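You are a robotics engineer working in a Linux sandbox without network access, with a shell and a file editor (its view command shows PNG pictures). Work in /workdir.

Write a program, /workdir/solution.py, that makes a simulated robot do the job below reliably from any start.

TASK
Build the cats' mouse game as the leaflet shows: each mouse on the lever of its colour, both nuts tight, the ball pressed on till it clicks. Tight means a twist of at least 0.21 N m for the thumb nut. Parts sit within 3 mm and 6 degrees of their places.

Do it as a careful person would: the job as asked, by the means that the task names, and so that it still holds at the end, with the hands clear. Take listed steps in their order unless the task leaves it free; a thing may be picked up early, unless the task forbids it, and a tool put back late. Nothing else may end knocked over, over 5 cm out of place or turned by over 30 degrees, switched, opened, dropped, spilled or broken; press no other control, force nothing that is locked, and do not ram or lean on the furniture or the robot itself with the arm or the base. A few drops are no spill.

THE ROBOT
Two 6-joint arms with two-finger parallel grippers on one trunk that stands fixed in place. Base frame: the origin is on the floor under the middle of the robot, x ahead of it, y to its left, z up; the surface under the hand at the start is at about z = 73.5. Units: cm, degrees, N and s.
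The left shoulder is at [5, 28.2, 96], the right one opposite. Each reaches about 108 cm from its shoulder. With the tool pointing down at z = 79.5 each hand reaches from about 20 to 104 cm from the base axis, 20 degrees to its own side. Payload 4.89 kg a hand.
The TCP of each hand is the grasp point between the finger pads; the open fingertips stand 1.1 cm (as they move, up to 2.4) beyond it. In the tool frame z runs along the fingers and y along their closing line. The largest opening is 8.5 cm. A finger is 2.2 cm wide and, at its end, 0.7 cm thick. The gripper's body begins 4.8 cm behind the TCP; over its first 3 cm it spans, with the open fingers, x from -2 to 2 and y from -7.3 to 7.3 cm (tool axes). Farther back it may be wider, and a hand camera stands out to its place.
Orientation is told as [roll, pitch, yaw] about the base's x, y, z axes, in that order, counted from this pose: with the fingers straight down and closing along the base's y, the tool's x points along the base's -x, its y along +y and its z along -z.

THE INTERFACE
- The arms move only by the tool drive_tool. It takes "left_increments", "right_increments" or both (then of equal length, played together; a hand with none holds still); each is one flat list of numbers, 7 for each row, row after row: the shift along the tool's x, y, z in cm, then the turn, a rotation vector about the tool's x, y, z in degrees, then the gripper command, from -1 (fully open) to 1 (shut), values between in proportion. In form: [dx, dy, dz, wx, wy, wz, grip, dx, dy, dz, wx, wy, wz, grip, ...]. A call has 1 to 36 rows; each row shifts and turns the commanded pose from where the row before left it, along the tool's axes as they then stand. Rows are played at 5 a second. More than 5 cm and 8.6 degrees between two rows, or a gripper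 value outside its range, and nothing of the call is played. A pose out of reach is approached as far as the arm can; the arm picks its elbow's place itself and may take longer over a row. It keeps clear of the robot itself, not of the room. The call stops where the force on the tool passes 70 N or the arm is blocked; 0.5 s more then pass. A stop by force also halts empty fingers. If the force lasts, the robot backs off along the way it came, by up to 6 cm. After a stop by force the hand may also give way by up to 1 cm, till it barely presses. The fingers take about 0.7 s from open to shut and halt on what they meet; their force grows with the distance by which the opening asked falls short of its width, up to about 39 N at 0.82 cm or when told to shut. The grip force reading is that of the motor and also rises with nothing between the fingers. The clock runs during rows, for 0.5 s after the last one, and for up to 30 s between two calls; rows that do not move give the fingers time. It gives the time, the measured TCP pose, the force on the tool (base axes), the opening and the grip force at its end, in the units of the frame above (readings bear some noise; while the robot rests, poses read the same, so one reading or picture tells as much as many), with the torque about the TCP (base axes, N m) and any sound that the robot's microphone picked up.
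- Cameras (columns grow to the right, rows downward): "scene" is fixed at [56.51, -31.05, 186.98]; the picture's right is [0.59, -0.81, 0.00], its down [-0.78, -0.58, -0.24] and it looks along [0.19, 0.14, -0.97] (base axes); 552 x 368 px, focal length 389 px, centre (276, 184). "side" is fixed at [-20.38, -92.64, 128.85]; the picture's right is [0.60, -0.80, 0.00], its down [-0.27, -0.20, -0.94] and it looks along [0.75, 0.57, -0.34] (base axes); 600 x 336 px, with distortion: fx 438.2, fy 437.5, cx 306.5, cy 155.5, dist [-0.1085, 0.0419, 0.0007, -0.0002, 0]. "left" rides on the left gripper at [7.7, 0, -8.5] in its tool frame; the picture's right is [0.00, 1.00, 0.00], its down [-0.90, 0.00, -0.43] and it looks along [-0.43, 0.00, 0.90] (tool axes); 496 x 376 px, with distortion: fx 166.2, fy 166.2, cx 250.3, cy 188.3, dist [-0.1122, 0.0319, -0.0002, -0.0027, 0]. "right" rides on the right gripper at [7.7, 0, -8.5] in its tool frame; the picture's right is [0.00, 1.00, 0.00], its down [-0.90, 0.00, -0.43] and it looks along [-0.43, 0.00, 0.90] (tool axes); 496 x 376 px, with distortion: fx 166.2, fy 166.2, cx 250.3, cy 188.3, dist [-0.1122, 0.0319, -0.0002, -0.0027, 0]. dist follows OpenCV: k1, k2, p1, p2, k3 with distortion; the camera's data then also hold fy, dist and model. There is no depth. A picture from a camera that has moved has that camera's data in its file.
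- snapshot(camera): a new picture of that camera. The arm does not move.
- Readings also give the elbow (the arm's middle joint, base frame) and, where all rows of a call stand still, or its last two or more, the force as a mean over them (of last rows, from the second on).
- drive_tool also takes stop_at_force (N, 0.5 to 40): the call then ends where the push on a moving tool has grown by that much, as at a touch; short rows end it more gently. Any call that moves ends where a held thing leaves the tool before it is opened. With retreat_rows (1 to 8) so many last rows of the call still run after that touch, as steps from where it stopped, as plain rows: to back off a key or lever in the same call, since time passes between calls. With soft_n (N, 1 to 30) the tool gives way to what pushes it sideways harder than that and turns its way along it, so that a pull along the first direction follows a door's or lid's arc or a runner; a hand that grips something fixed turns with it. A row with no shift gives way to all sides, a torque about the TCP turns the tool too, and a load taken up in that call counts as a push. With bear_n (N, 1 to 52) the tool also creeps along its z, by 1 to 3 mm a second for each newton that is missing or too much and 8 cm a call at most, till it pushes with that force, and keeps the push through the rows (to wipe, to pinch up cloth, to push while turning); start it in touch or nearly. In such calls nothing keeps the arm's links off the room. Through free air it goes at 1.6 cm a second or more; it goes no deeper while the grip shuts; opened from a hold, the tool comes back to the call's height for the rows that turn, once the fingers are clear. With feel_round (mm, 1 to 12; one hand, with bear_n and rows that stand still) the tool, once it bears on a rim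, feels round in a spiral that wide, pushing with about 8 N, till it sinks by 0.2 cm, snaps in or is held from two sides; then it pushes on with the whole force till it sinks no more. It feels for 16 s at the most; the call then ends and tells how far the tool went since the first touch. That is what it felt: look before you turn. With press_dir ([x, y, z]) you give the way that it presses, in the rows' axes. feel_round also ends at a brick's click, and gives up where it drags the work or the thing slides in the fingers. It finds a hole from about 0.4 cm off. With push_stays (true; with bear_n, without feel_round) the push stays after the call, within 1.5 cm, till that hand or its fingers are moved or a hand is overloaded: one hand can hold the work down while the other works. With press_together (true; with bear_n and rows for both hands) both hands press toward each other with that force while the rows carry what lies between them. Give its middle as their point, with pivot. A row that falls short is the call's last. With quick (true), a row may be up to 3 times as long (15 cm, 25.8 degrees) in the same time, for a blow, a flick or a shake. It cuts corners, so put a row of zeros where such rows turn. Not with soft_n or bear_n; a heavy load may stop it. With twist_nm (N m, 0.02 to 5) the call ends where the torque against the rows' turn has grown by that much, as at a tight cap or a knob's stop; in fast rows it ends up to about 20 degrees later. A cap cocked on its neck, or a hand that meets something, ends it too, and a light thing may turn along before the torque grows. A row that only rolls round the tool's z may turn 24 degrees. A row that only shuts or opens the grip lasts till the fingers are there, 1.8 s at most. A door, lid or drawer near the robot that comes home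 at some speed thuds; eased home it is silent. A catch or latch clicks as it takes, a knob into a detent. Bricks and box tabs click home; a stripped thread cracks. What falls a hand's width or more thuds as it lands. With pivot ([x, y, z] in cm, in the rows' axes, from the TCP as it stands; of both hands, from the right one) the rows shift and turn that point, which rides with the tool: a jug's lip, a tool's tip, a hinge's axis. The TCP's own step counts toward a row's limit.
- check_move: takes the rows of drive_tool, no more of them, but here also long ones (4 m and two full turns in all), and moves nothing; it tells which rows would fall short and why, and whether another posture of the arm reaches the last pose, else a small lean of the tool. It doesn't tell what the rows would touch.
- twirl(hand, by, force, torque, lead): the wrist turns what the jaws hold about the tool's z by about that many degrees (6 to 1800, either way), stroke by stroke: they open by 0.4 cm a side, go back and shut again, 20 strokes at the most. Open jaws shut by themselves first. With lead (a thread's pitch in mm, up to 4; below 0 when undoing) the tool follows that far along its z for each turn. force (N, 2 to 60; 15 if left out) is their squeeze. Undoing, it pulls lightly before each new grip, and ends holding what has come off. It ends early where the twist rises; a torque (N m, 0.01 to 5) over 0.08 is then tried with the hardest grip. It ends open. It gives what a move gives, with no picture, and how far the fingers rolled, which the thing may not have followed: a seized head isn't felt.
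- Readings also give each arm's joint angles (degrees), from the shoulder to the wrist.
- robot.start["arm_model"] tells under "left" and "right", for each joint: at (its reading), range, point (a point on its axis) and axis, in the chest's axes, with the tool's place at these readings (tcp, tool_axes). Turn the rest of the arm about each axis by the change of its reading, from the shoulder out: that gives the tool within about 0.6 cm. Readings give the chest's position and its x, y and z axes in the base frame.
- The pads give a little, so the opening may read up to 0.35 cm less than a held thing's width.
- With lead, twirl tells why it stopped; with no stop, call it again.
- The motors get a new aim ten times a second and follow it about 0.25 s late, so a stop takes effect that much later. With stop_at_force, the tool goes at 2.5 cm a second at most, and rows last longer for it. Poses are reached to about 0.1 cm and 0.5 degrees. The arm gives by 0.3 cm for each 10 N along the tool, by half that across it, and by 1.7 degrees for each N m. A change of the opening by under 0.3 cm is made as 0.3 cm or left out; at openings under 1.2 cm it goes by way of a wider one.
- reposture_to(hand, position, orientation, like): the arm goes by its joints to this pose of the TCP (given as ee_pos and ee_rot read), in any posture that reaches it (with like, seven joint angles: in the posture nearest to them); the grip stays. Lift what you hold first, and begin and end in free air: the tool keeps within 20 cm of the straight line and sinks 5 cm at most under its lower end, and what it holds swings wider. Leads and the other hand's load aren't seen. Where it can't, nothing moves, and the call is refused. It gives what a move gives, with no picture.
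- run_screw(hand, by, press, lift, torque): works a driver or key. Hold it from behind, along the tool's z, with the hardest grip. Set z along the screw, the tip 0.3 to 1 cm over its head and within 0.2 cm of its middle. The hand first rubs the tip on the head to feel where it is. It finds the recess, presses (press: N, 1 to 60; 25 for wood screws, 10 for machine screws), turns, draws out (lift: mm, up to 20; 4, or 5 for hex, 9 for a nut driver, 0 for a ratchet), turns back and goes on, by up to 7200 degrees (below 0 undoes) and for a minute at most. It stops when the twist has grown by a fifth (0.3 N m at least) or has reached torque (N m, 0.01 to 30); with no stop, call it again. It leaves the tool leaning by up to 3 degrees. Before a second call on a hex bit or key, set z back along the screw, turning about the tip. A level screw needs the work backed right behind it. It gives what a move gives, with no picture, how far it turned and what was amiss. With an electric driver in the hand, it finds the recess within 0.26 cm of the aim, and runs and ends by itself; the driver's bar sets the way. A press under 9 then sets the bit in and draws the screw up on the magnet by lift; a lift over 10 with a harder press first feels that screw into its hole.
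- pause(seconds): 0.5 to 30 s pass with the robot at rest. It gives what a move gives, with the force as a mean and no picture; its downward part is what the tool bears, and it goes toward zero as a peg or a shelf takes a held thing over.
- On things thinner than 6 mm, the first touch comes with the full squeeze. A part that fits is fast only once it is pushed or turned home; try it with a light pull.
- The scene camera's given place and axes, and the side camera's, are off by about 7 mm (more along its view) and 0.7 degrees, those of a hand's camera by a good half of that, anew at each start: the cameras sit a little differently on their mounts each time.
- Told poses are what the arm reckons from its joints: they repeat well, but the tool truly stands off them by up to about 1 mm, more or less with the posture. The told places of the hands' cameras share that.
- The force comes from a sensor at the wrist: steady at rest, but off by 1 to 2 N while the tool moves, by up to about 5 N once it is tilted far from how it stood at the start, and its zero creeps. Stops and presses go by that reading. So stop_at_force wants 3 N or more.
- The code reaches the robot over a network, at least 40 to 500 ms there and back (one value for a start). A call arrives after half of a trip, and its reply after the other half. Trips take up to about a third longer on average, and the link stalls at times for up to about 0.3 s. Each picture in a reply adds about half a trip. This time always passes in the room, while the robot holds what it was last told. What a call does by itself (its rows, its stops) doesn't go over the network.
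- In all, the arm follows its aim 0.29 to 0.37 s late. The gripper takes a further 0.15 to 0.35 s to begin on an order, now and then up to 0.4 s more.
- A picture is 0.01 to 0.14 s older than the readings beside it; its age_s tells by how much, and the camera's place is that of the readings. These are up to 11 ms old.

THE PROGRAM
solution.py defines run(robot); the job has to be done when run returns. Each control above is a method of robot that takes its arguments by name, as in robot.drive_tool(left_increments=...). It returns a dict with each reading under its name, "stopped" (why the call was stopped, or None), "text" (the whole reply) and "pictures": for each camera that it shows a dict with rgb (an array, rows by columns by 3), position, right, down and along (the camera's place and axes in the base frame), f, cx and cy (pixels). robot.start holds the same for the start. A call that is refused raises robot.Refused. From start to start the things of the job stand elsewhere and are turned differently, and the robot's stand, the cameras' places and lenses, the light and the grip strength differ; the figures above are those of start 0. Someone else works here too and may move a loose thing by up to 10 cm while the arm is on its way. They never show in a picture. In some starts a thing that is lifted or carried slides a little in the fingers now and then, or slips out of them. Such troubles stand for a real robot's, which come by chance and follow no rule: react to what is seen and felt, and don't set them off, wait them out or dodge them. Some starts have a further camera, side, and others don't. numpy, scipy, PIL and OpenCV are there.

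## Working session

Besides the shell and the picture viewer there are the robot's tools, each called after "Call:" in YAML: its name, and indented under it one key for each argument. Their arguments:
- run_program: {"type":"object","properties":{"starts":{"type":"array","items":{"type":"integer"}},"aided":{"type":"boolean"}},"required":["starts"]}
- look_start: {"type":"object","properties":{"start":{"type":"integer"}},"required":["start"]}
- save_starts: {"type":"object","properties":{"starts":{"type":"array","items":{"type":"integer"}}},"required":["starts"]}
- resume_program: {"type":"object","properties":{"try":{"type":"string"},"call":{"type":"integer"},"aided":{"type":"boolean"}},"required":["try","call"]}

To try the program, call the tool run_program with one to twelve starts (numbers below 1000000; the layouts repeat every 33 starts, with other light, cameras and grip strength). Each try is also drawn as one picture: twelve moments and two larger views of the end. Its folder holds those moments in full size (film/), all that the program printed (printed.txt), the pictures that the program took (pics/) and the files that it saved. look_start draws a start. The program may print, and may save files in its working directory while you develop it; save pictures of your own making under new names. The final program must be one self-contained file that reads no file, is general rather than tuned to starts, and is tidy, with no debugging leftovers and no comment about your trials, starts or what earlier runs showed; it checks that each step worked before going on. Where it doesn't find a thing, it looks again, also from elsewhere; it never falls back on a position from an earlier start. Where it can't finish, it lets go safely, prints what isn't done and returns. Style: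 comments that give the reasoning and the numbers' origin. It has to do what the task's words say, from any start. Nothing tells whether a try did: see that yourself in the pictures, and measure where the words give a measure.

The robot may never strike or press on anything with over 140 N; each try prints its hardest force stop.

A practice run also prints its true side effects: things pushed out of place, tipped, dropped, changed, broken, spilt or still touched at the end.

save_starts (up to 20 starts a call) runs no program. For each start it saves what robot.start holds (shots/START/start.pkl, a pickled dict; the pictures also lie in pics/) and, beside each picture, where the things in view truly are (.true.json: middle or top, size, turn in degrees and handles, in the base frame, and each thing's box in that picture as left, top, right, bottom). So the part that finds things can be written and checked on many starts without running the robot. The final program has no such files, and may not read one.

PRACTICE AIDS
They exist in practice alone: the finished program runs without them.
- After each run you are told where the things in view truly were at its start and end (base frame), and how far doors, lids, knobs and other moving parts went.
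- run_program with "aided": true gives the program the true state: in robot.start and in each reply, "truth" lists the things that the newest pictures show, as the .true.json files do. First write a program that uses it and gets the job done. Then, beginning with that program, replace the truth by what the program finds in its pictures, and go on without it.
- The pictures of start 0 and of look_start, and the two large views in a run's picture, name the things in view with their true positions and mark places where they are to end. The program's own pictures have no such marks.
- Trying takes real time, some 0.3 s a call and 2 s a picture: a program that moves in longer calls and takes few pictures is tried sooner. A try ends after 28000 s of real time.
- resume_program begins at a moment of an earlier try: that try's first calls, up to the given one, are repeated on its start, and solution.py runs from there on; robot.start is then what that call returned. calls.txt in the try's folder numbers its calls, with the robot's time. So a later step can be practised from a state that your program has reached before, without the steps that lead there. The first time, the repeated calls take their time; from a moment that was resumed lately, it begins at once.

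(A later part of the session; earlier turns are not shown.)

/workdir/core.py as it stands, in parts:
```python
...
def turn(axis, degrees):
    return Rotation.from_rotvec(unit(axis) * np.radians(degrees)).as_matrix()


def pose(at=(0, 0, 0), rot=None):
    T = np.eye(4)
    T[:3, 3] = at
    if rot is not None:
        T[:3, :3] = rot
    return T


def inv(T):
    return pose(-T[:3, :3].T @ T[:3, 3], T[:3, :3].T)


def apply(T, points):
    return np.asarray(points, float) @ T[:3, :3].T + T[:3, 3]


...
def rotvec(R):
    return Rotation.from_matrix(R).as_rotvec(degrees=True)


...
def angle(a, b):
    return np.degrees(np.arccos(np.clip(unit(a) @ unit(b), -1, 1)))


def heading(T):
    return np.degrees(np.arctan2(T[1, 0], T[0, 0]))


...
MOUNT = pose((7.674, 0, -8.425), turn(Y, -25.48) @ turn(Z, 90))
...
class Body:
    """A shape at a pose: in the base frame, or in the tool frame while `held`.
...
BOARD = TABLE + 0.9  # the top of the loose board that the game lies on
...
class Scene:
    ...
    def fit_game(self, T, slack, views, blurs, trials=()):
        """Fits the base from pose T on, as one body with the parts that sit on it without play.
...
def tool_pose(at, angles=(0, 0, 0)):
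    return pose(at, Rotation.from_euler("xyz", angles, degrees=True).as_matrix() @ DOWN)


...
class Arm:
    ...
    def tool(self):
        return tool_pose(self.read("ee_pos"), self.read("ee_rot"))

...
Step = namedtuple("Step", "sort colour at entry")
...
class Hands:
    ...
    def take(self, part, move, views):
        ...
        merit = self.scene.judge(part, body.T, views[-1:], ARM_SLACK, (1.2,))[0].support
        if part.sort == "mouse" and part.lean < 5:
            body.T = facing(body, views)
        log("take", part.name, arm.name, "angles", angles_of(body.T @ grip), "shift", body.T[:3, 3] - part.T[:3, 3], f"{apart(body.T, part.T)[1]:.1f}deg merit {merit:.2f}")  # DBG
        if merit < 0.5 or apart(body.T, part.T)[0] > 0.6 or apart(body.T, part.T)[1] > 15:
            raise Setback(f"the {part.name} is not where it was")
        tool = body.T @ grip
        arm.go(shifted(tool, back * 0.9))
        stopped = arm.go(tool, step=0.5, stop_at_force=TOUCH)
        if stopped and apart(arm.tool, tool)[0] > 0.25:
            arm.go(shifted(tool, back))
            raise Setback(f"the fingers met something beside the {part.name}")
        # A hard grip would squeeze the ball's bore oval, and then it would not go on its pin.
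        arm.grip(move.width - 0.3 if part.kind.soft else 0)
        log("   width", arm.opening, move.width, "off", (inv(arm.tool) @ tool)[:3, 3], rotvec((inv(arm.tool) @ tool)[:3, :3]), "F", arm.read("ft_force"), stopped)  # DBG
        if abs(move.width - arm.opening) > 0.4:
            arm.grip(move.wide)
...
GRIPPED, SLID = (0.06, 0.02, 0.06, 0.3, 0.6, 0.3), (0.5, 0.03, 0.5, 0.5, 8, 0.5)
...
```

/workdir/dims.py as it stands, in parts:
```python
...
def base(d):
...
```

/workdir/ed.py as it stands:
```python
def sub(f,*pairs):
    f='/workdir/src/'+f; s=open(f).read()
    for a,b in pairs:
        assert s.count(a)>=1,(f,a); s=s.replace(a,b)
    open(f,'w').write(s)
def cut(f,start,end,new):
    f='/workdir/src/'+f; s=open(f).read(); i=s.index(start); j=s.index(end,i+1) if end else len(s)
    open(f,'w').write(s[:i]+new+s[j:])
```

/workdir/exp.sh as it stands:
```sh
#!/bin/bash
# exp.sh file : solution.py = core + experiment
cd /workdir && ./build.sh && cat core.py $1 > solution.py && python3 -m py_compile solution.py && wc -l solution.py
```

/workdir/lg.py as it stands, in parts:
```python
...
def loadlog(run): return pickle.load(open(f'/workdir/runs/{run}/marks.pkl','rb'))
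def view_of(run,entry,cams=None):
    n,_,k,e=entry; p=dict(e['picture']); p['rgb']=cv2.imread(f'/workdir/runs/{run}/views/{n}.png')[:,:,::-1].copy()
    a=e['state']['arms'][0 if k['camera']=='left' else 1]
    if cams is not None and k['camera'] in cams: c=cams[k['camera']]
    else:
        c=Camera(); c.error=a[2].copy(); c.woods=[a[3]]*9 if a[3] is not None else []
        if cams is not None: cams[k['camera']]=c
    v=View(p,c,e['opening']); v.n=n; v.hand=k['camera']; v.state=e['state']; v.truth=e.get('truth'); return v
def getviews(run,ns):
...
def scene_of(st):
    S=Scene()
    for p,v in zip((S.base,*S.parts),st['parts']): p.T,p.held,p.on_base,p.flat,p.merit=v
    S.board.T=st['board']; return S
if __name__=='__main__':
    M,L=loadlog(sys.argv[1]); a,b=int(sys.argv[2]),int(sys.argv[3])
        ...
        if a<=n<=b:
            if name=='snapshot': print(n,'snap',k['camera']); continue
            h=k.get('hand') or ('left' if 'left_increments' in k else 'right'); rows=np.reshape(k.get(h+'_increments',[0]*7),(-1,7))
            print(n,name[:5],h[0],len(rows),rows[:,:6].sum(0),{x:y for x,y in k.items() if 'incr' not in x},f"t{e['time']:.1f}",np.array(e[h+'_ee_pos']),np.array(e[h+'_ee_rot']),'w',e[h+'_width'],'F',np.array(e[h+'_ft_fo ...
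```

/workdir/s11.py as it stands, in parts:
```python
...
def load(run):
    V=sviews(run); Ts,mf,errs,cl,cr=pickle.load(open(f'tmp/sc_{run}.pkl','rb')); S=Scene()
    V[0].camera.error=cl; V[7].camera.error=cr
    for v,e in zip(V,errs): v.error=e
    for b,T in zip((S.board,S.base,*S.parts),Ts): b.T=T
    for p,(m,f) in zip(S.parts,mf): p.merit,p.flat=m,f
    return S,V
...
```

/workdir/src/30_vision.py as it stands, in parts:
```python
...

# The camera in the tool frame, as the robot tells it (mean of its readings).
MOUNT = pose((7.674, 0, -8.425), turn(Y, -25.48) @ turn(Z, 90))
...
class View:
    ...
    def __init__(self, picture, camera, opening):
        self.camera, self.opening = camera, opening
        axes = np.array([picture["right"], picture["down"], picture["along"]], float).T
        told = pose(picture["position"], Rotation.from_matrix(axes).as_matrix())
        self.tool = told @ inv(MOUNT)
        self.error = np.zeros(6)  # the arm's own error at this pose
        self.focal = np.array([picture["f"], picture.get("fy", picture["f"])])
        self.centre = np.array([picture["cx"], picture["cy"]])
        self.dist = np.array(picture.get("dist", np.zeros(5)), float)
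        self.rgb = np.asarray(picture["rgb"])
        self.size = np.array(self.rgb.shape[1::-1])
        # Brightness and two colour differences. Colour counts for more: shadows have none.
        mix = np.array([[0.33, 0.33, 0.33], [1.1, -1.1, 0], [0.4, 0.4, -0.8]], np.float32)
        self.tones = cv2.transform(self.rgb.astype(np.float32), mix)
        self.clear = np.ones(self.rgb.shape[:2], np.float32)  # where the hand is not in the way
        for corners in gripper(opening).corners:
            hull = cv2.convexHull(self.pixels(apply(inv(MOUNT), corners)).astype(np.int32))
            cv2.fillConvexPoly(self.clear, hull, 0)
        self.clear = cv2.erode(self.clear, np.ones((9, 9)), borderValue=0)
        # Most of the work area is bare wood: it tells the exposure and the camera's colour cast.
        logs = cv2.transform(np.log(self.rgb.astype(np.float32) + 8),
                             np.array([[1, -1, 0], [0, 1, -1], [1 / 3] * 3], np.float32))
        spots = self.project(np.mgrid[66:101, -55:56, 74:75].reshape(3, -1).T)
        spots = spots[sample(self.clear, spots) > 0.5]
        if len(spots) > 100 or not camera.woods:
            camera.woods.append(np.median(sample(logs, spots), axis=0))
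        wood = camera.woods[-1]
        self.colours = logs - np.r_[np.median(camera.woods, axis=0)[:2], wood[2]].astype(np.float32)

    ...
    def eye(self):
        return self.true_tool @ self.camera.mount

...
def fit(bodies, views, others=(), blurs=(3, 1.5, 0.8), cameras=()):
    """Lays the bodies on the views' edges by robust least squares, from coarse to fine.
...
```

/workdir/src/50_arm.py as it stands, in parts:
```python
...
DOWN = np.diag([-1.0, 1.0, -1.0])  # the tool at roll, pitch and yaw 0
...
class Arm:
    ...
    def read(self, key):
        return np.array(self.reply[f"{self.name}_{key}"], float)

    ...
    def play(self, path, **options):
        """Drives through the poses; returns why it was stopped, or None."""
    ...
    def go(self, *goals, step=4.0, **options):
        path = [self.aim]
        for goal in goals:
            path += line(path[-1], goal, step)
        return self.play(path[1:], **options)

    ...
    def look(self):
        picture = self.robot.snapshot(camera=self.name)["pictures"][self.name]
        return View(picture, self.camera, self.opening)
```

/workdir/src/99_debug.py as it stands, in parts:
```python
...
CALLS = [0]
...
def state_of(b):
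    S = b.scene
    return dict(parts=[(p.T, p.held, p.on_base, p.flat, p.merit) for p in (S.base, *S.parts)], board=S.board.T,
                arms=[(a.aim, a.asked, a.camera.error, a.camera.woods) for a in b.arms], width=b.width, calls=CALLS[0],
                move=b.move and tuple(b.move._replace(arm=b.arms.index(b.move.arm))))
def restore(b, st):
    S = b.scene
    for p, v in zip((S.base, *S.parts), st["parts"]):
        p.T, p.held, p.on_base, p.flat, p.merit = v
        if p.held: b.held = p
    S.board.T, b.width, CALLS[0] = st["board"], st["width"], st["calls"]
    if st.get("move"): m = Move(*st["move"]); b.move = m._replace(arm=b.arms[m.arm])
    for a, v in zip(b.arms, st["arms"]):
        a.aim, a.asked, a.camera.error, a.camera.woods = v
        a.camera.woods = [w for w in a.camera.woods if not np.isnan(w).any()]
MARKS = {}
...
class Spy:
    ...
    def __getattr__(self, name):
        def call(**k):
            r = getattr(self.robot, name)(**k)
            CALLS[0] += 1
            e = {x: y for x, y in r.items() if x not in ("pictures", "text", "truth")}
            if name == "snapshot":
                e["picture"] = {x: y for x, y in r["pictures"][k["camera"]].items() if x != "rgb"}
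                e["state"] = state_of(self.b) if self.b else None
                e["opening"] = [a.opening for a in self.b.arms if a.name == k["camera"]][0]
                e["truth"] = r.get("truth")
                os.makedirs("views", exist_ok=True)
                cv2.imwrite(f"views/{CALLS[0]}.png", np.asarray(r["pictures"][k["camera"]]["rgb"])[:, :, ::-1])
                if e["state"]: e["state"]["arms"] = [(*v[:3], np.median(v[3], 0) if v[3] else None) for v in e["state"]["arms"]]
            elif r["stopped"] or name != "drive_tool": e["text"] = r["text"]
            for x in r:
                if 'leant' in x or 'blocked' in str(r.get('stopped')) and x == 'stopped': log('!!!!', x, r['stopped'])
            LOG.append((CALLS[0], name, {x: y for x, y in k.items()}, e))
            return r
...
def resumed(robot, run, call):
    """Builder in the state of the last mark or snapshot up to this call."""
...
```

```bash
cd /workdir && cat > lu.py <<'EOF'
# replays the line-ups of a run offline
import sys,core
from lg import *
def lineups(run,sorts=None):
    M,L=loadlog(run); D={l[0]:l for l in L}
    for c,st in sorted(M.items()):
        if st['name']!='hover': continue
        step=Step(*st['step'])
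        if sorts and step.sort not in sorts: continue
        ns=[]
        for n in range(c+1,c+14):
            if n not in D: break
            l=D[n]
            if l[1]=='snapshot': ns.append(n)
            elif 'stop_at_force' in l[2] or (ns and len(l[2].get(st['arm']+'_increments',[]))>=7*8 and step.sort=='ball' and len(ns)>1): break
        cams={}
        yield c,step,st,[view_of(run,D[n],cams) for n in ns]
def replay(step,st,views,slack=(0.3,0.3,0.08,0.2,0.2,1),hs=None):
    S=scene_of(st); part=[p for p in S.parts if p.held][0]
    held=Body(part.shape,part.T,hs or GRIPPED,True,part)
    for v in views: v.error=np.zeros(6)
    game=S.fit_game(S.base.T,slack,views,(4,2,1,0.6),[held])
    seat=game.T@pose(step.at)@st['spin']; v=views[-1]
    told=seat@inv(held.T)@inv(v.true_tool)@v.tool
    return S,part,held,game,told
if __name__=='__main__':
  for run in sys.argv[1].split(','):
    for c,step,st,views in lineups(run,sys.argv[2].split(',') if len(sys.argv)>2 else None):
        if not views: continue
        S,part,held,game,told=replay(step,st,views)
        R=views[-1].tool[:3,:3]
        plain=pose((*game.T[:2,3],BOARD),turn(Z,heading(game.T)))@pose(step.at)@st['spin']@inv(part.T)
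        print(run[4:],c,step.sort,st['arm'][0],len(views),'tilt %.0f'%angle(R[:,2],-Z),'base z %.2f'%(game.T[2,3]-BOARD),rotvec(game.T[:3,:3])[:2],'held',(held.T-part.T)[:3,3],'view err(tool)',views[-1].error[:3]@R,views[-1].error[3:]@R,'told-plain (tool)',(told-plain)[:3,3]@R, 'dz %.2f'%(told-plain)[2,3])
EOF
python3 lu.py 028_start0,028_start14,028_start7
```

```text
start0 104 lever l 2 tilt 5 base z 0.17 [0.05 0.19] held [-0.03 -0.01 -0.11] view err(tool) [ 0.01 -0.    0.02] [-0.01 -0.    0.03] told-plain (tool) [-0.    0.   -0.09] dz 0.09
start0 123 lever l 2 tilt 10 base z 0.22 [0.08 0.14] held [-0.04 -0.04 -0.07] view err(tool) [0.02 0.   0.01] [ 0.01 -0.01 -0.02] told-plain (tool) [-0.03  0.02 -0.17] dz 0.17
start0 143 lever r 2 tilt 0 base z 0.11 [-0.1   0.22] held [-0.02  0.06 -0.01] view err(tool) [ 0.01 -0.    0.01] [-0.01  0.01  0.01] told-plain (tool) [-0.01 -0.05 -0.09] dz 0.09
start0 162 lever r 2 tilt 1 base z 0.11 [-0.03  0.2 ] held [-0.05  0.05 -0.01] view err(tool) [-0.    0.    0.01] [0.01 0.   0.  ] told-plain (tool) [ 0.02 -0.06 -0.1 ] dz 0.10
start0 182 keeper l 2 tilt 10 base z 0.28 [ 0.04 -0.17] held [-0.13  0.01 -0.11] view err(tool) [-0.01  0.    0.01] [ 0.   -0.01 -0.04] told-plain (tool) [ 0.09 -0.03 -0.17] dz 0.16
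start0 216 mouse r 2 tilt 0 base z 0.08 [-0.16 -0.48] held [0.03 0.04 0.03] view err(tool) [ 0.01 -0.01 -0.02] [ 0.01 -0.    0.  ] told-plain (tool) [-0.06  0.02 -0.09] dz 0.09
start0 274 mouse r 2 tilt 1 base z 0.06 [-0.16 -0.28] held [-0.01  0.06 -0.03] view err(tool) [0.01 0.01 0.  ] [-0.03  0.01  0.  ] told-plain (tool) [ 0.04 -0.05 -0.03] dz 0.03
start0 293 mouse r 2 tilt 1 base z 0.10 [-0.15  0.1 ] held [ 0.01  0.04 -0.04] view err(tool) [ 0.    0.02 -0.  ] [-0.01 -0.03 -0.  ] told-plain (tool) [-0.05 -0.09 -0.04] dz 0.04
start0 330 mouse r 2 tilt 5 base z 0.09 [0.29 0.42] held [-0.02  0.03  0.04] view err(tool) [ 0.01 -0.01 -0.01] [-0.01  0.02 -0.01] told-plain (tool) [-0.03 -0.   -0.07] dz 0.07
start0 350 block l 2 tilt 20 base z 0.24 [-0.17 -0.01] held [ 0.04 -0.01 -0.08] view err(tool) [-0.01  0.    0.01] [ 0.03  0.04 -0.  ] told-plain (tool) [-0.09  0.   -0.11] dz 0.14
start0 391 block r 2 tilt 1 base z 0.06 [-0.2   0.06] held [0.02 0.08 0.06] view err(tool) [ 0.02 -0.   -0.02] [-0.02  0.    0.03] told-plain (tool) [-0.02 -0.08 -0.13] dz 0.13
start0 410 wall r 2 tilt 1 base z 0.02 [-0.22  0.31] held [-0.    0.06 -0.05] view err(tool) [ 0.   -0.   -0.01] [0.   0.02 0.01] told-plain (tool) [ 0.02 -0.14  0.1 ] dz -0.10
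start0 433 lid r 2 tilt 1 base z -0.01 [-0.45  0.1 ] held [ 0.01  0.07 -0.04] view err(tool) [ 0.01  0.   -0.  ] [ 0.01 -0.01  0.  ] told-plain (tool) [-0.08 -0.09  0.11] dz -0.11
start0 452 nut r 3 tilt 1 base z 0.03 [-0.17  0.23] held [ 0.    0.07 -0.03] view err(tool) [-0.01 -0.02 -0.01] [ 0.01 -0.01 -0.01] told-plain (tool) [-0.04 -0.02  0.08] dz -0.08
start0 505 nut r 3 tilt 0 base z 0.05 [-0.21  0.29] held [-0.06  0.07  0.  ] view err(tool) [-0.01 -0.    0.01] [0.03 0.01 0.03] told-plain (tool) [ 0.02 -0.03 -0.07] dz 0.07
start0 555 drum r 2 tilt 45 base z 0.05 [-0.49  0.13] held [-0.12  0.04  0.15] view err(tool) [-0.01  0.01  0.01] [-0.01 -0.01  0.  ] told-plain (tool) [-0.01 -0.03 -0.26] dz 0.20
start0 582 drum r 2 tilt 45 base z 0.02 [-0.24  0.04] held [-0.12  0.03  0.07] view err(tool) [-0.01 -0.    0.01] [-0.03  0.03 -0.02] told-plain (tool) [ 0.08  0.   -0.13] dz 0.03
start0 603 drum r 2 tilt 40 base z 0.03 [-0.12  0.01] held [-0.05  0.06  0.1 ] view err(tool) [0.   0.   0.01] [-0.   -0.01 -0.01] told-plain (tool) [ 0.12 -0.06 -0.14] dz 0.18
start0 630 drum r 2 tilt 26 base z 0.02 [-0.17  0.17] held [-0.15  0.04  0.04] view err(tool) [ 0.   -0.    0.02] [-0.03 -0.02 -0.01] told-plain (tool) [ 0.1   0.01 -0.09] dz 0.04
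start0 679 ball r 3 tilt 0 base z 0.06 [-0.27  0.41] held [-0.11  0.05  0.11] view err(tool) [-0.01 -0.01 -0.02] [-0.03 -0.01  0.04] told-plain (tool) [-0.02  0.06 -0.24] dz 0.24
start14 132 lever l 2 tilt 10 base z 0.10 [-0.1  0.3] held [-0.01  0.03 -0.09] view err(tool) [-0.    0.   -0.01] [-0.02  0.01 -0.  ] told-plain (tool) [-0.01 -0.04  0.01] dz -0.01
start14 151 lever l 2 tilt 15 base z 0.12 [-0.04  0.24] held [-0.07  0.03 -0.08] view err(tool) [-0.   -0.02  0.01] [-0.  0.  0.] told-plain (tool) [ 0.03 -0.01 -0.05] dz 0.04
start14 171 lever r 2 tilt 6 base z 0.12 [-0.11  0.29] held [ 0.13  0.02 -0.28] view err(tool) [ 0.   -0.01 -0.01] [-0.03 -0.02  0.  ] told-plain (tool) [-0.14  0.01  0.15] dz -0.14
start14 190 lever r 2 tilt 5 base z 0.13 [-0.07  0.28] held [ 0.12  0.01 -0.28] view err(tool) [-0.01 -0.01  0.01] [-0.01  0.01  0.01] told-plain (tool) [-0.14  0.    0.13] dz -0.12
start14 210 keeper l 2 tilt 0 base z 0.14 [ 0.13 -0.01] held [-0.06  0.05 -0.05] view err(tool) [-0.01 -0.01  0.  ] [0.02 0.01 0.  ] told-plain (tool) [ 0.05 -0.04 -0.11] dz 0.11
start14 230 mouse r 2 tilt 1 base z 0.04 [0.24 0.49] held [-0.03 -0.   -0.15] view err(tool) [-0.   -0.02 -0.01] [-0.02 -0.04 -0.01] told-plain (tool) [0.02 0.08 0.11] dz -0.11
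start14 254 mouse r 2 tilt 0 base z 0.00 [-0.44  0.25] held [ 0.01  0.   -0.12] view err(tool) [ 0.   -0.   -0.01] [ 0.01 -0.03 -0.01] told-plain (tool) [-0.01 -0.06  0.2 ] dz -0.20
start14 288 mouse r 2 tilt 1 base z 0.06 [0.07 0.39] held [-0.01  0.   -0.14] view err(tool) [-0.   -0.02  0.01] [-0.   -0.04  0.  ] told-plain (tool) [0.02 0.05 0.09] dz -0.09
start14 313 mouse l 2 tilt 10 base z 0.11 [0.17 0.2 ] held [-0.01  0.03 -0.05] view err(tool) [ 0.    0.01 -0.  ] [-0.   -0.02 -0.02] told-plain (tool) [-0.03 -0.03 -0.03] dz 0.03
start14 332 block l 2 tilt 0 base z 0.10 [-0.06  0.23] held [-0.01  0.03 -0.01] view err(tool) [ 0.02  0.01 -0.01] [-0.01  0.04  0.  ] told-plain (tool) [ 0.02 -0.02 -0.05] dz 0.05
start14 351 block l 2 tilt 25 base z 0.11 [0.1  0.19] held [-0.03  0.05 -0.06] view err(tool) [-0.    0.   -0.01] [ 0.01 -0.   -0.03] told-plain (tool) [-0.02 -0.02 -0.01] dz 0.02
start14 371 wall r 2 tilt 16 base z 0.06 [-0.37 -0.07] held [ 0.16  0.01 -0.15] view err(tool) [ 0.01 -0.04 -0.03] [-0.03  0.01  0.1 ] told-plain (tool) [-0.16  0.02  0.17] dz -0.13
start14 394 lid r 2 tilt 1 base z 0.05 [0.   0.53] held [ 0.13  0.02 -0.28] view err(tool) [ 0.  0. -0.] [ 0.   -0.   -0.02] told-plain (tool) [-0.14 -0.1   0.27] dz -0.27
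start14 414 nut l 3 tilt 0 base z 0.11 [0.16 0.33] held [ 0.01  0.04 -0.07] view err(tool) [-0.02  0.01 -0.02] [ 0.01 -0.01 -0.02] told-plain (tool) [-0.06 -0.08 -0.04] dz 0.04
start14 450 nut r 3 tilt 1 base z 0.12 [0.03 0.35] held [ 0.04  0.01 -0.16] view err(tool) [-0.03  0.   -0.02] [-0.03  0.02  0.04] told-plain (tool) [-0.09 -0.02  0.09] dz -0.09
start14 485 drum r 2 tilt 45 base z 0.04 [-0.36  0.25] held [-0.08 -0.01 -0.11] view err(tool) [ 0.02  0.01 -0.09] [ 0.07  0.03 -0.02] told-plain (tool) [-0.05 -0.    0.13] dz -0.05
start14 512 drum r 2 tilt 46 base z 0.06 [-0.15 -0.15] held [-0.07 -0.01 -0.17] view err(tool) [0.01 0.   0.01] [-0.03 -0.   -0.02] told-plain (tool) [0.01 0.03 0.08] dz -0.06
start14 535 drum l 2 tilt 40 base z 0.05 [-0.11 -0.43] held [-0.17  0.03 -0.01] view err(tool) [-0.02 -0.    0.  ] [ 0.01  0.03 -0.02] told-plain (tool) [ 0.23 -0.   -0.1 ] dz -0.07
start14 571 drum r 2 tilt 6 base z 0.10 [-0.25  0.04] held [ 0.1  0.  -0.3] view err(tool) [-0.    0.01  0.01] [ 0.   -0.02  0.01] told-plain (tool) [-0.14  0.05  0.12] dz -0.11
start14 621 ball r 3 tilt 1 base z 0.17 [-0.24  0.21] held [-0.12  0.02  0.08] view err(tool) [-0.01  0.    0.01] [-0.03 -0.    0.04] told-plain (tool) [ 0.11  0.09 -0.33] dz 0.33
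start7 114 lever l 2 tilt 5 base z 0.16 [0.02 0.23] held [-0.1  -0.02 -0.1 ] view err(tool) [-0.    0.    0.02] [-0.   -0.02  0.01] told-plain (tool) [ 0.09  0.01 -0.09] dz 0.09
start7 133 lever l 2 tilt 10 base z 0.21 [0.12 0.19] held [-0.08 -0.03 -0.08] view err(tool) [0.01 0.   0.01] [-0.    0.02 -0.01] told-plain (tool) [ 0.01  0.02 -0.15] dz 0.15
start7 153 lever r 2 tilt 0 base z 0.14 [-0.04  0.19] held [-0.01  0.03 -0.05] view err(tool) [ 0.01 -0.01 -0.01] [-0.01  0.   -0.  ] told-plain (tool) [-0.02 -0.04 -0.08] dz 0.08
start7 186 lever r 2 tilt 0 base z 0.15 [-0.05  0.14] held [ 0.02  0.03 -0.07] view err(tool) [-0.01 -0.01  0.02] [0.02 0.   0.01] told-plain (tool) [-0.04 -0.03 -0.09] dz 0.09
start7 206 keeper l 2 tilt 5 base z 0.22 [ 0.2  -0.22] held [ 0.01 -0.    0.19] view err(tool) [0.01 0.   0.01] [ 0.03 -0.04 -0.  ] told-plain (tool) [-0.08 -0.02 -0.43] dz 0.43
start7 231 mouse r 2 tilt 0 base z 0.05 [0.18 0.33] held [-0.06  0.02 -0.12] view err(tool) [-0.   -0.   -0.02] [ 0.   -0.03 -0.  ] told-plain (tool) [ 0.07 -0.    0.08] dz -0.08
start7 251 mouse l 2 tilt 25 base z 0.21 [0.09 0.18] held [-0.02 -0.01 -0.16] view err(tool) [0.01 0.   0.04] [-0.02 -0.    0.  ] told-plain (tool) [-0.09 -0.02 -0.06] dz 0.10
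start7 272 mouse r 2 tilt 3 base z 0.03 [0.15 0.05] held [-0.15  0.03 -0.34] view err(tool) [ 0.01 -0.03 -0.02] [-0.03 -0.01 -0.03] told-plain (tool) [ 0.22 -0.02  0.33] dz -0.34
start7 295 mouse r 2 tilt 25 base z 0.01 [-0.13  0.03] held [ 0.03  0.04 -0.01] view err(tool) [0.01 0.   0.01] [0.01 0.   0.01] told-plain (tool) [-0.06 -0.08 -0.01] dz 0.04
start7 318 block r 2 tilt 6 base z 0.03 [-0.02 -0.32] held [0.04 0.05 0.02] view err(tool) [0.01 0.01 0.  ] [-0.02  0.   -0.01] told-plain (tool) [-0.04 -0.03 -0.07] dz 0.07
start7 337 block r 2 tilt 1 base z 0.00 [-0.21  0.06] held [ 0.05  0.05 -0.03] view err(tool) [ 0.   -0.02  0.  ] [ 0.03 -0.01  0.  ] told-plain (tool) [-0.05 -0.04  0.01] dz -0.01
start7 356 wall r 2 tilt 1 base z -0.01 [-0.19  0.31] held [-0.    0.06 -0.  ] view err(tool) [0.01 0.01 0.01] [ 0.04 -0.   -0.01] told-plain (tool) [-0.02 -0.14  0.06] dz -0.06
start7 377 lid r 2 tilt 0 base z 0.04 [-0.33  0.2 ] held [-0.04  0.05 -0.08] view err(tool) [-0.  0.  0.] [-0. -0.  0.] told-plain (tool) [-0.02 -0.08  0.08] dz -0.08
start7 414 nut r 3 tilt 1 base z 0.04 [-0.1  0. ] held [ 0.06  0.04 -0.13] view err(tool) [-0.   -0.02  0.  ] [ 0.04  0.03 -0.  ] told-plain (tool) [-0.07  0.    0.12] dz -0.12
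start7 449 nut r 3 tilt 0 base z 0.09 [-0.01  0.22] held [-0.06  0.04 -0.11] view err(tool) [-0.   -0.01 -0.02] [ 0.02 -0.05  0.06] told-plain (tool) [ 0.02 -0.03  0.06] dz -0.06
start7 498 drum r 2 tilt 50 base z 0.02 [-0.12  0.3 ] held [-0.09  0.02  0.09] view err(tool) [ 0.  0. -0.] [-0.01 -0.01 -0.  ] told-plain (tool) [ 0.04 -0.02 -0.11] dz 0.04
start7 519 drum r 2 tilt 45 base z 0.01 [-0.03  0.15] held [-0.14  0.02  0.05] view err(tool) [-0.   -0.01  0.  ] [ 0.01 -0.01  0.  ] told-plain (tool) [ 0.12 -0.01 -0.05] dz -0.05
start7 544 drum r 2 tilt 36 base z 0.01 [0.08 0.19] held [-0.12  0.01  0.05] view err(tool) [ 0.   -0.01  0.01] [ 0.01 -0.06  0.02] told-plain (tool) [ 0.09 -0.   -0.03] dz -0.03
start7 569 drum r 2 tilt 14 base z 0.02 [-0.02  0.04] held [-0.12  0.06  0.04] view err(tool) [-0.    0.01 -0.  ] [ 0.01  0.02 -0.01] told-plain (tool) [ 0.09 -0.06 -0.06] dz 0.04
start7 651 ball r 3 tilt 0 base z 0.08 [-0.12  0.25] held [-0.13  0.02 -0.01] view err(tool) [-0.01 -0.01  0.01] [-0.03 -0.05  0.02] told-plain (tool) [ 0.04  0.04 -0.12] dz 0.12
```

```bash
cd /workdir && cat > tmp/t1.py <<'EOF'
import sys; sys.path.insert(0,'/workdir')
from lu import *
for run in '028_start14','028_start0','028_start7':
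  for c,step,st,views in lineups(run,['ball']):
    S,part,held,game,told=replay(step,st,views)
    print(part.T[:3,3],held.T[:3,3],told[:3,3],game.T[:3,3],[v.tool[:3,3] for v in views],step, apply(game.T,step.at), S.base.T[:3,3])
    print([ (t['name'],t['middle']) for t in views[-1].truth if 'drum' in t['name'] or 'base' in t['name']] if views[-1].truth else None)
    print(views[0].camera.error)
EOF
python3 tmp/t1.py
```

```text
[-0.01  0.    0.82] [-0.13  0.02  0.9 ] [ 76.48 -21.88  96.05] [78.79 -8.06 74.57] [array([ 76.65, -21.93,  99.07]), array([ 76.76, -21.92,  98.98]), array([ 76.49, -21.86,  97.96])] Step(sort='ball', colour='pink', at=(-2.0, -14.0, 20.5), entry=1.2) [ 76.61 -21.94  95.14] [78.84 -8.04 74.51]Traceback (most recent call last):
  File "/workdir/tmp/t1.py", line 7, in <module>
    print([ (t['name'],t['middle']) for t in views[-1].truth if 'drum' in t['name'] or 'base' in t['name']] if views[-1].truth else None)
                       ~^^^^^^^^^^
KeyError: 'middle'
```

```bash
cd /workdir && cat > tmp/t2.py <<'EOF'
import sys; sys.path.insert(0,'/workdir')
from lg import *
np.set_printoptions(precision=3)
for run in '028_start14','028_start0','028_start7','028_start5':
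  M,L=loadlog(run); out={'left':[],'right':[]}
  for n,name,k,e in L:
    if name!='snapshot': last=e; continue
    h=k['camera']; p=e['picture']; src=e if h+'_ee_pos' in e else last
    told=pose(p['position'],Rotation.from_matrix(np.array([p['right'],p['down'],p['along']]).T).as_matrix())
    D=inv(tool_pose(src[h+'_ee_pos'],src[h+'_ee_rot']))@told
    out[h].append(np.r_[D[:3,3],rotvec(D[:3,:3]@MOUNT[:3,:3].T)])
  for h in out: print(run,h,np.median(out[h],0),np.std(out[h],0))
print(e.keys() if name=='snapshot' else [l for l in L if l[1]=='snapshot'][0][3].keys())
import pickle
for s in range(0,33,3):
  st=pickle.load(open(f'/workdir/shots/{s}/start.pkl','rb'))
  for h in out:
    p=st['pictures'][h]
    told=pose(p['position'],Rotation.from_matrix(np.array([p['right'],p['down'],p['along']]).T).as_matrix())
    D=inv(tool_pose(st[h+'_ee_pos'],st[h+'_ee_rot']))@told
    print(s,h[0],np.r_[D[:3,3],rotvec(D[:3,:3]@MOUNT[:3,:3].T)],end=' ')
  print()
print({k:v for k,v in p.items() if k!='rgb'})
EOF
python3 tmp/t2.py
```

```text
028_start14 left [ 7.687  0.017 -8.427  0.036 -0.019 -0.055] [0.02  0.023 0.021 0.052 0.044 0.033]
028_start14 right [ 7.532  0.017 -8.17   0.035 -0.017 -0.056] [0.034 0.033 0.021 0.051 0.046 0.033]
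028_start0 left [ 7.68   0.009 -8.437  0.018  0.024  0.092] [0.024 0.02  0.024 0.055 0.061 0.027]
028_start0 right [ 7.658 -0.005 -8.423 -0.009  0.027  0.115] [0.031 0.037 0.021 0.059 0.049 0.039]
028_start7 left [ 7.695  0.007 -8.43  -0.002  0.046 -0.05 ] [0.02  0.025 0.031 0.062 0.065 0.052]
028_start7 right [ 7.707  0.035 -8.418 -0.027  0.053 -0.038] [0.041 0.036 0.037 0.079 0.068 0.043]
028_start5 left [ 7.699  0.006 -8.43   0.025 -0.017 -0.003] [0.018 0.028 0.022 0.046 0.042 0.04 ]
028_start5 right [ 7.658  0.026 -8.417  0.015 -0.015 -0.005] [0.045 0.038 0.025 0.046 0.049 0.035]
dict_keys(['stopped', 'taken', 'picture', 'state', 'opening', 'truth'])
0 l [ 7.68   0.02  -8.45   0.028  0.037  0.142] 0 r [ 7.645 -0.01  -8.447 -0.029  0.009  0.102] 
3 l [ 7.675  0.02  -8.443  0.052  0.058  0.024] 3 r [ 7.635 -0.02  -8.443  0.05   0.055  0.074] 
6 l [ 7.715  0.    -8.433  0.021 -0.07   0.042] 6 r [ 7.66   0.06  -8.45   0.023  0.007 -0.007] 
9 l [ 7.68   0.021 -8.42   0.13  -0.157 -0.084] 9 r [ 7.68  -0.023 -8.43   0.058 -0.198 -0.09 ] 
12 l [ 7.68  -0.03  -8.42   0.062 -0.05  -0.047] 12 r [ 7.7   -0.01  -8.43   0.027 -0.075 -0.015] 
15 l [ 7.69   0.03  -8.44   0.022  0.012  0.035] 15 r [ 7.73   0.077 -8.43  -0.021  0.05  -0.008] 
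18 l [ 7.7    0.01  -8.44   0.05  -0.052  0.086] 18 r [ 7.72   0.03  -8.44   0.051  0.019 -0.   ] 
21 l [ 7.68   0.    -8.44   0.058  0.132  0.089] 21 r [ 7.66  -0.009 -8.43   0.06   0.132  0.041] 
24 l [ 7.7    0.017 -8.43   0.021 -0.006 -0.069] 24 r [ 7.66   0.057 -8.42   0.053 -0.001 -0.015] 
27 l [ 7.665  0.007 -8.433  0.024  0.063  0.005] 27 r [ 7.72  -0.023 -8.42   0.035 -0.014  0.038] 
30 l [ 7.66  -0.013 -8.38   0.077  0.012  0.026] 30 r [ 7.691  0.037 -8.417  0.081  0.04   0.06 ] 
{'position': array([ 47.21, -10.99, 114.7 ]), 'right': array([ 0.003,  1.   , -0.001]), 'down': array([ 0.901, -0.002,  0.433]), 'along': array([ 0.433, -0.003, -0.901]), 'f': 166.2, 'cx': 250.3, 'cy': 188.3, 'fy': 166.2, 'dist': array([-0.112,  0.032, -0.   , -0.003,  0.   ]), 'model': 'radial', 'age_s': 0.042}
```

```bash
cd /workdir && cat > tmp/t3.py <<'EOF'
import sys; sys.path.insert(0,'/workdir')
from lg import *
import pickle
for s in range(33):
  st=pickle.load(open(f'/workdir/shots/{s}/start.pkl','rb'))
  for h in 'left','right':
    p=st['pictures'][h]
    d=apply(inv(tool_pose(st[h+'_ee_pos'],st[h+'_ee_rot'])),p['position'])-MOUNT[:3,3]
    if abs(d).max()>0.09: print(s,h,d,p['f'],p['rgb'].shape)
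print({(pickle.load(open(f'/workdir/shots/{s}/start.pkl','rb'))['pictures']['right']['f']) for s in range(33)})
EOF
python3 tmp/t3.py; grep -n "MOUNT\b" src/*.py *.py | grep -v "^core\|^solution"
```

```text
11 left [-0.05  0.01  0.12] 166.2 (376, 496, 3)
14 right [-0.13  0.01  0.25] 166.2 (376, 496, 3)
{166.2}
src/30_vision.py:8:MOUNT = pose((7.674, 0, -8.425), turn(Y, -25.48) @ turn(Z, 90))
src/30_vision.py:19:        return MOUNT @ pose(self.error[:3], Rotation.from_rotvec(self.error[3:], True).as_matrix())
src/30_vision.py:29:        self.tool = told @ inv(MOUNT)
src/30_vision.py:41:            hull = cv2.convexHull(self.pixels(apply(inv(MOUNT), corners)).astype(np.int32))
src/70_hands.py:80:            tool = pose(point - R @ apply(MOUNT, (distance + more) * sight), R)
src/70_hands.py:81:            eye, (stretch, roll, _) = (tool @ MOUNT)[:3, 3], arm.posture(tool)
```

```bash
cd /workdir && python3 - <<'EOF'
from ed import *
cut('30_vision.py','# The camera in the tool frame','        self.error = np.zeros(6)  # the arm', '''# The camera in the tool frame, as the task gives it.
MOUNT = pose((7.7, 0, -8.5), turn(Y, -25.48) @ turn(Z, 90))


class Camera:
    """A hand's camera. places are its told places in the tool frame. It truly sits about 4 mm and
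    0.4 degrees off the told mount; error holds that."""

    def __init__(self):
        self.error, self.places, self.woods = np.zeros(6), [], []

    @property
    def offset(self):
        return pose(self.error[:3], Rotation.from_rotvec(self.error[3:], True).as_matrix())


class View:
    """One picture of a hand camera, with the tool's pose and opening at that time."""

    def __init__(self, picture, camera, opening):
        self.camera, self.opening = camera, opening
        axes = np.array([picture["right"], picture["down"], picture["along"]], float).T
        told = pose(picture["position"], Rotation.from_matrix(axes).as_matrix())
        # The camera's told pose is less noisy than the tool's, so the tool's is taken from it.
        self.mount = pose(np.median(camera.places, axis=0), MOUNT[:3, :3])
        self.tool = told @ inv(self.mount)
''')
sub('30_vision.py',('apply(inv(MOUNT), corners)','apply(inv(self.mount), corners)'),('self.true_tool @ self.camera.mount','self.true_tool @ self.mount @ self.camera.offset'))
sub('50_arm.py',('''        return View(picture''','''        self.camera.places.append(apply(inv(self.tool), picture["position"]))
        return View(picture'''))
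sub('99_debug.py',('width=b.width, calls=CALLS[0],','width=b.width, calls=CALLS[0], places=[np.median(a.camera.places, 0) if a.camera.places else None for a in b.arms],'),
('''        a.camera.woods = [w for''','''        a.camera.places = [st["places"][b.arms.index(a)]] * 20 if "places" in st else []
        a.camera.woods = [w for'''),
('''                e["truth"] =''','''                e["tool"] = [a.tool for a in self.b.arms if a.name == k["camera"]][0]
                e["truth"] ='''))
s=open('lg.py').read()
s=s.replace("    v=View(p,c,e['opening'])","    pl=e['state'].get('places',[None,None])[0 if k['camera']=='left' else 1]\n    c.places=[pl if pl is not None else (7.532,0.017,-8.17) if run.endswith('start14') and k['camera']=='right' else (7.68,0.01,-8.425)]\n    v=View(p,c,e['opening'])")
open('lg.py','w').write(s)
EOF
./build.sh; python3 lu.py 028_start14 | cut -c1-200 | grep " r "
cat > exp/ball5.py <<'EOF'
@guarded
def run(robot):
    b, st = resumed(robot, '028_start14', 628)
    arm = b.arms[1]; arm.asked = 3.7; R = turn(Z, -31) @ DOWN
    ball = b.held
    for dx, dy in (0,0),(0.1,0),(0,0.1),(-0.1,0),(0,-0.1),(0.2,0),(0,0.2),(-0.2,0),(0,-0.2),(0,0),(0.3,0),(0,0.3),(0,-0.3),(-0.3,0),(0,0):
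        at = np.array((76.6+dx, -21.92+dy, 0))
        arm.go(pose(at + 97.9*Z, R), pose(at + 97.2*Z, R), pose(at + 97.2*Z, R), step=0.4)
        arm.play([arm.aim]*3); f0 = arm.read("ft_force"); p0 = arm.tool[:3,3]
        out = []
        for z in 96.6, 96.2:
            arm.go(pose(at + z*Z, R), step=0.15); arm.play([arm.aim]*3)
            out += [arm.tool[:3,3] - (76.6, -21.92, z), arm.read("ft_force") - f0]
        v = arm.look(); seen = Body(ball.shape, ball.T, SLID, True, ball); fit([seen], [v], (), (5, 3, 2, 1))
        print(dx, dy, *out, "seen", seen.T[:3,3], rotvec(seen.T[:3,:3] @ ball.T[:3,:3].T), round(seen.support,2), arm.opening)
        arm.go(pose(at + 97.9*Z, R), step=0.3)
EOF
./exp.sh exp/ball5.py
```

```text
start14 171 lever r 2 tilt 6 base z 0.12 [-0.11  0.29] held [-0.02  0.04 -0.07] view err(tool) [ 0.   -0.01 -0.01] [-0.03 -0.02 -0.  ] told-plain (tool) [-0.01 -0.01 -0.03] dz 0.03
start14 190 lever r 2 tilt 5 base z 0.13 [-0.07  0.28] held [-0.02  0.03 -0.06] view err(tool) [-0.01 -0.01  0.01] [-0.    0.01  0.01] told-plain (tool) [-0.   -0.02 -0.08] dz 0.08
start14 230 mouse r 2 tilt 1 base z 0.03 [0.26 0.48] held [-0.01  0.01 -0.06] view err(tool) [-0.   -0.03 -0.01] [-0.02 -0.04 -0.02] told-plain (tool) [-0.01  0.07  0.02] dz -0.02
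start14 254 mouse r 2 tilt 0 base z 0.00 [-0.44  0.25] held [ 0.01  0.02 -0.03] view err(tool) [ 0.   -0.   -0.01] [ 0.01 -0.03 -0.01] told-plain (tool) [-0.03 -0.08  0.11] dz -0.11
start14 288 mouse r 2 tilt 1 base z 0.06 [0.09 0.35] held [-0.01  0.01 -0.05] view err(tool) [-0.01 -0.01  0.01] [ 0.01 -0.03 -0.01] told-plain (tool) [-0.01  0.03  0.01] dz -0.01
start14 371 wall r 2 tilt 16 base z 0.06 [-0.38 -0.06] held [0.   0.02 0.02] view err(tool) [ 0.01 -0.04 -0.02] [-0.04  0.01  0.1 ] told-plain (tool) [-0.01 -0.01 -0.  ] dz 0.00
start14 394 lid r 2 tilt 1 base z 0.05 [0.01 0.53] held [-0.01  0.04 -0.03] view err(tool) [ 0.  0. -0.] [ 0.01  0.   -0.02] told-plain (tool) [-0.01 -0.12  0.02] dz -0.02
start14 450 nut r 3 tilt 1 base z 0.12 [0.03 0.35] held [-0.01  0.03 -0.03] view err(tool) [-0.03  0.   -0.02] [-0.02  0.02  0.04] told-plain (tool) [-0.03 -0.04 -0.04] dz 0.04
start14 485 drum r 2 tilt 45 base z 0.04 [-0.36  0.25] held [-0.12  0.01  0.02] view err(tool) [ 0.02  0.01 -0.09] [ 0.08  0.03 -0.02] told-plain (tool) [-0.02 -0.02 -0.01] dz 0.02
start14 512 drum r 2 tilt 46 base z 0.06 [-0.15 -0.15] held [-0.16  0.01  0.01] view err(tool) [0.01 0.   0.01] [-0.02 -0.   -0.02] told-plain (tool) [ 0.1   0.01 -0.1 ] dz 0.00
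start14 571 drum r 2 tilt 6 base z 0.10 [-0.26  0.04] held [0.07 0.02 0.04] view err(tool) [-0.    0.02  0.01] [ 0.01 -0.02  0.01] told-plain (tool) [-0.1   0.04 -0.22] dz 0.22
start14 621 ball r 3 tilt 1 base z 0.17 [-0.24  0.21] held [-0.18  0.02  0.24] view err(tool) [-0.01  0.01  0.01] [-0.02  0.    0.04] told-plain (tool) [ 0.16  0.09 -0.49] dz 0.49
2025 solution.py
```

Call:
resume_program:
  try: "028_start14"
  call: 628
  aided: true

```text
start 14: the program ran to its end; ended at 1753 s after 120 calls; force stops 0; side effects: mg ball is still touched; picture: runs/029_start14/film.png
truly, at the start (base frame, cm): beech base middle [93.7, -8.0, 83.8], turned -90.0 degrees; red lever middle [96.0, 23.8, 75.7], turned -90.0 degrees; red mouse middle [68.2, -21.9, 75.7], turned -7.0 degrees; yellow lever middle [96.0, 16.3, 75.7], turned -90.0 degrees; yellow mouse middle [68.9, 16.7, 75.7], turned 147.0 degrees; green lever middle [96.0, -32.3, 75.7], turned -90.0 degrees; green mouse middle [67.9, -39.9, 74.8], turned 89.0 degrees; blue lever middle [96.0, -39.8, 75.7], turned -90.0 degrees; blue mouse middle [83.2, 16.3, 76.6], turned -90.0 degrees; keeper bar middle [93.3, 36.8, 75.0], turned -21.0 degrees; back wall middle [103.4, -46.3, 77.1], turned 7.0 degrees; side block middle [69.0, -6.9, 76.7], turned -129.0 degrees; side block middle [79.4, 9.8, 77.1], turned 0.0 degrees; cheese lid middle [77.1, -8.6, 75.0], turned -90.0 degrees; beige sisal drum middle [75.8, 43.9, 75.5], turned 83.0 degrees; teal sisal drum middle [68.7, -48.6, 75.5], turned -15.0 degrees
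truly, at the end (base frame, cm): beech base middle [78.8, -8.1, 83.8], turned -91.0 degrees; red lever middle [77.2, 4.0, 78.6], turned -90.0 degrees; red mouse middle [83.4, 4.1, 80.7], turned -90.0 degrees; yellow lever middle [77.2, -1.0, 78.6], turned -91.0 degrees; yellow mouse middle [83.5, -1.2, 80.7], turned -91.0 degrees; green lever middle [77.1, -6.0, 78.6], turned -90.0 degrees; green mouse middle [83.3, -6.0, 80.7], turned -91.0 degrees; blue lever middle [77.1, -11.1, 78.6], turned -91.0 degrees; blue mouse middle [83.4, -11.2, 80.7], turned -91.0 degrees; keeper bar middle [75.8, -3.6, 79.7], turned -91.0 degrees; back wall middle [87.5, -3.7, 78.6], turned 89.0 degrees; side block middle [83.6, 7.6, 78.6], turned 89.0 degrees; side block middle [83.2, -15.0, 78.6], turned -91.0 degrees; cheese lid middle [83.5, -3.6, 82.0], turned -91.0 degrees; beige sisal drum middle [76.6, -22.0, 85.9], turned 68.0 degrees; teal sisal drum middle [76.6, -22.0, 81.9], turned 0.0 degrees
0 0 [-0.02 -0.01  0.05] [ 0.5 -0.4  0.2] [-0.01 -0.01  0.03] [0.5 0.  0.3] seen [-0.22  0.06  1.11] [ 0.06 -2.27 -0.  ] 0.86 3.67
0.1 0 [ 0.08 -0.03  0.07] [-0.6 -0.9  1.3] [ 0.06 -0.04 -0.02] [-0.8 -0.5  0. ] seen [-0.22  0.05  1.08] [ 0.13 -1.11 -0.01] 0.84 3.67
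0 0.1 [-0.01  0.08  0.07] [-0.1 -0.4  1.5] [-0.02  0.07  0.01] [-0.1  0.2 -0.1] seen [-0.24  0.05  1.06] [ 0.33 -2.9   0.  ] 0.86 3.67
-0.1 0 [-0.09 -0.04  0.04] [0.5 0.2 2.3] [-0.08 -0.02  0.01] [-0.1 -0.2  0.1] seen [-0.26  0.04  1.04] [ 0.15 -2.34 -0.  ] 0.91 3.67
0 -0.1 [-0.01 -0.12  0.03] [0.2 1.1 1.3] [-0.02 -0.1  -0.01] [-0.1  0.5 -0.8] seen [-0.22  0.05  1.  ] [ 0.03 -1.56 -0.  ] 0.87 3.67
0.2 0 [ 0.17 -0.02  0.04] [0.6 0.  2.2] [ 0.22  0.   -0.01] [ 0.3 -0.6  0. ] seen [-0.24  0.03  0.92] [ 0.73  2.47 -0.04] 0.79 3.67
0 0.2 [-0.04  0.17 -0.01] [-0.1  0.9  1.5] [-0.02  0.23  0.08] [-0.1  0.9  0.8] seen [-0.19  0.04  0.56] [ 0.79  1.08 -0.05] 0.75 3.67
-0.2 0 [-0.15  0.03  0.  ] [0.  0.4 0.4] [-0.16  0.03  0.03] [-0.2  0.3  2.3] seen [-0.19  0.03  0.49] [ 0.77  0.53 -0.03] 0.77 3.67
0 -0.2 [ 0.03 -0.23 -0.02] [0.  0.5 0.2] [ 0.05 -0.22  0.05] [0.4 0.  2.2] seen [-0.13  0.03  0.42] [ 0.43  3.54 -0.04] 0.77 3.67
0 0 [ 0.02 -0.01 -0.05] [ 1.1 -0.5  0.1] [ 0.05 -0.01  0.03] [ 0.7 -0.2  1.7] seen [-0.17  0.05  0.46] [ 0.55  3.32 -0.07] 0.8 3.67
0.3 0 [ 0.33 -0.02 -0.04] [ 0.2 -0.3  0.3] [ 0.33  0.01 -0.03] [ 0.   0.4 -0.3] seen [-0.2   0.03  0.49] [ 0.93 -0.09 -0.  ] 0.7 3.67
0 0.3 [ 0.02  0.28 -0.07] [ 0.2  0.  -0.1] [ 0.04  0.3  -0.04] [0.4 0.2 1. ] seen [-0.16  0.04  0.45] [ 0.81  0.19 -0.04] 0.74 3.67
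0 -0.3 [ 0.   -0.36 -0.05] [ 0.   0.1 -0.2] [-0.01 -0.35 -0.02] [-0.2  0.   2.3] seen [-0.11  0.02  0.31] [ 0.6   1.98 -0.02] 0.75 3.67
-0.3 0 [-0.27  0.01 -0.09] [-0.2 -0.1 -0.1] [-0.26  0.03 -0.04] [-0.8 -0.5  0.2] seen [-0.21  0.03  0.43] [ 0.76  0.49 -0.04] 0.77 3.67
0 0 [-0.01 -0.04 -0.09] [-0.3  0.4  0. ] [-0.02 -0.02 -0.05] [0.  0.  1.3] seen [-0.18  0.04  0.39] [ 0.49  2.3  -0.07] 0.74 3.67
```

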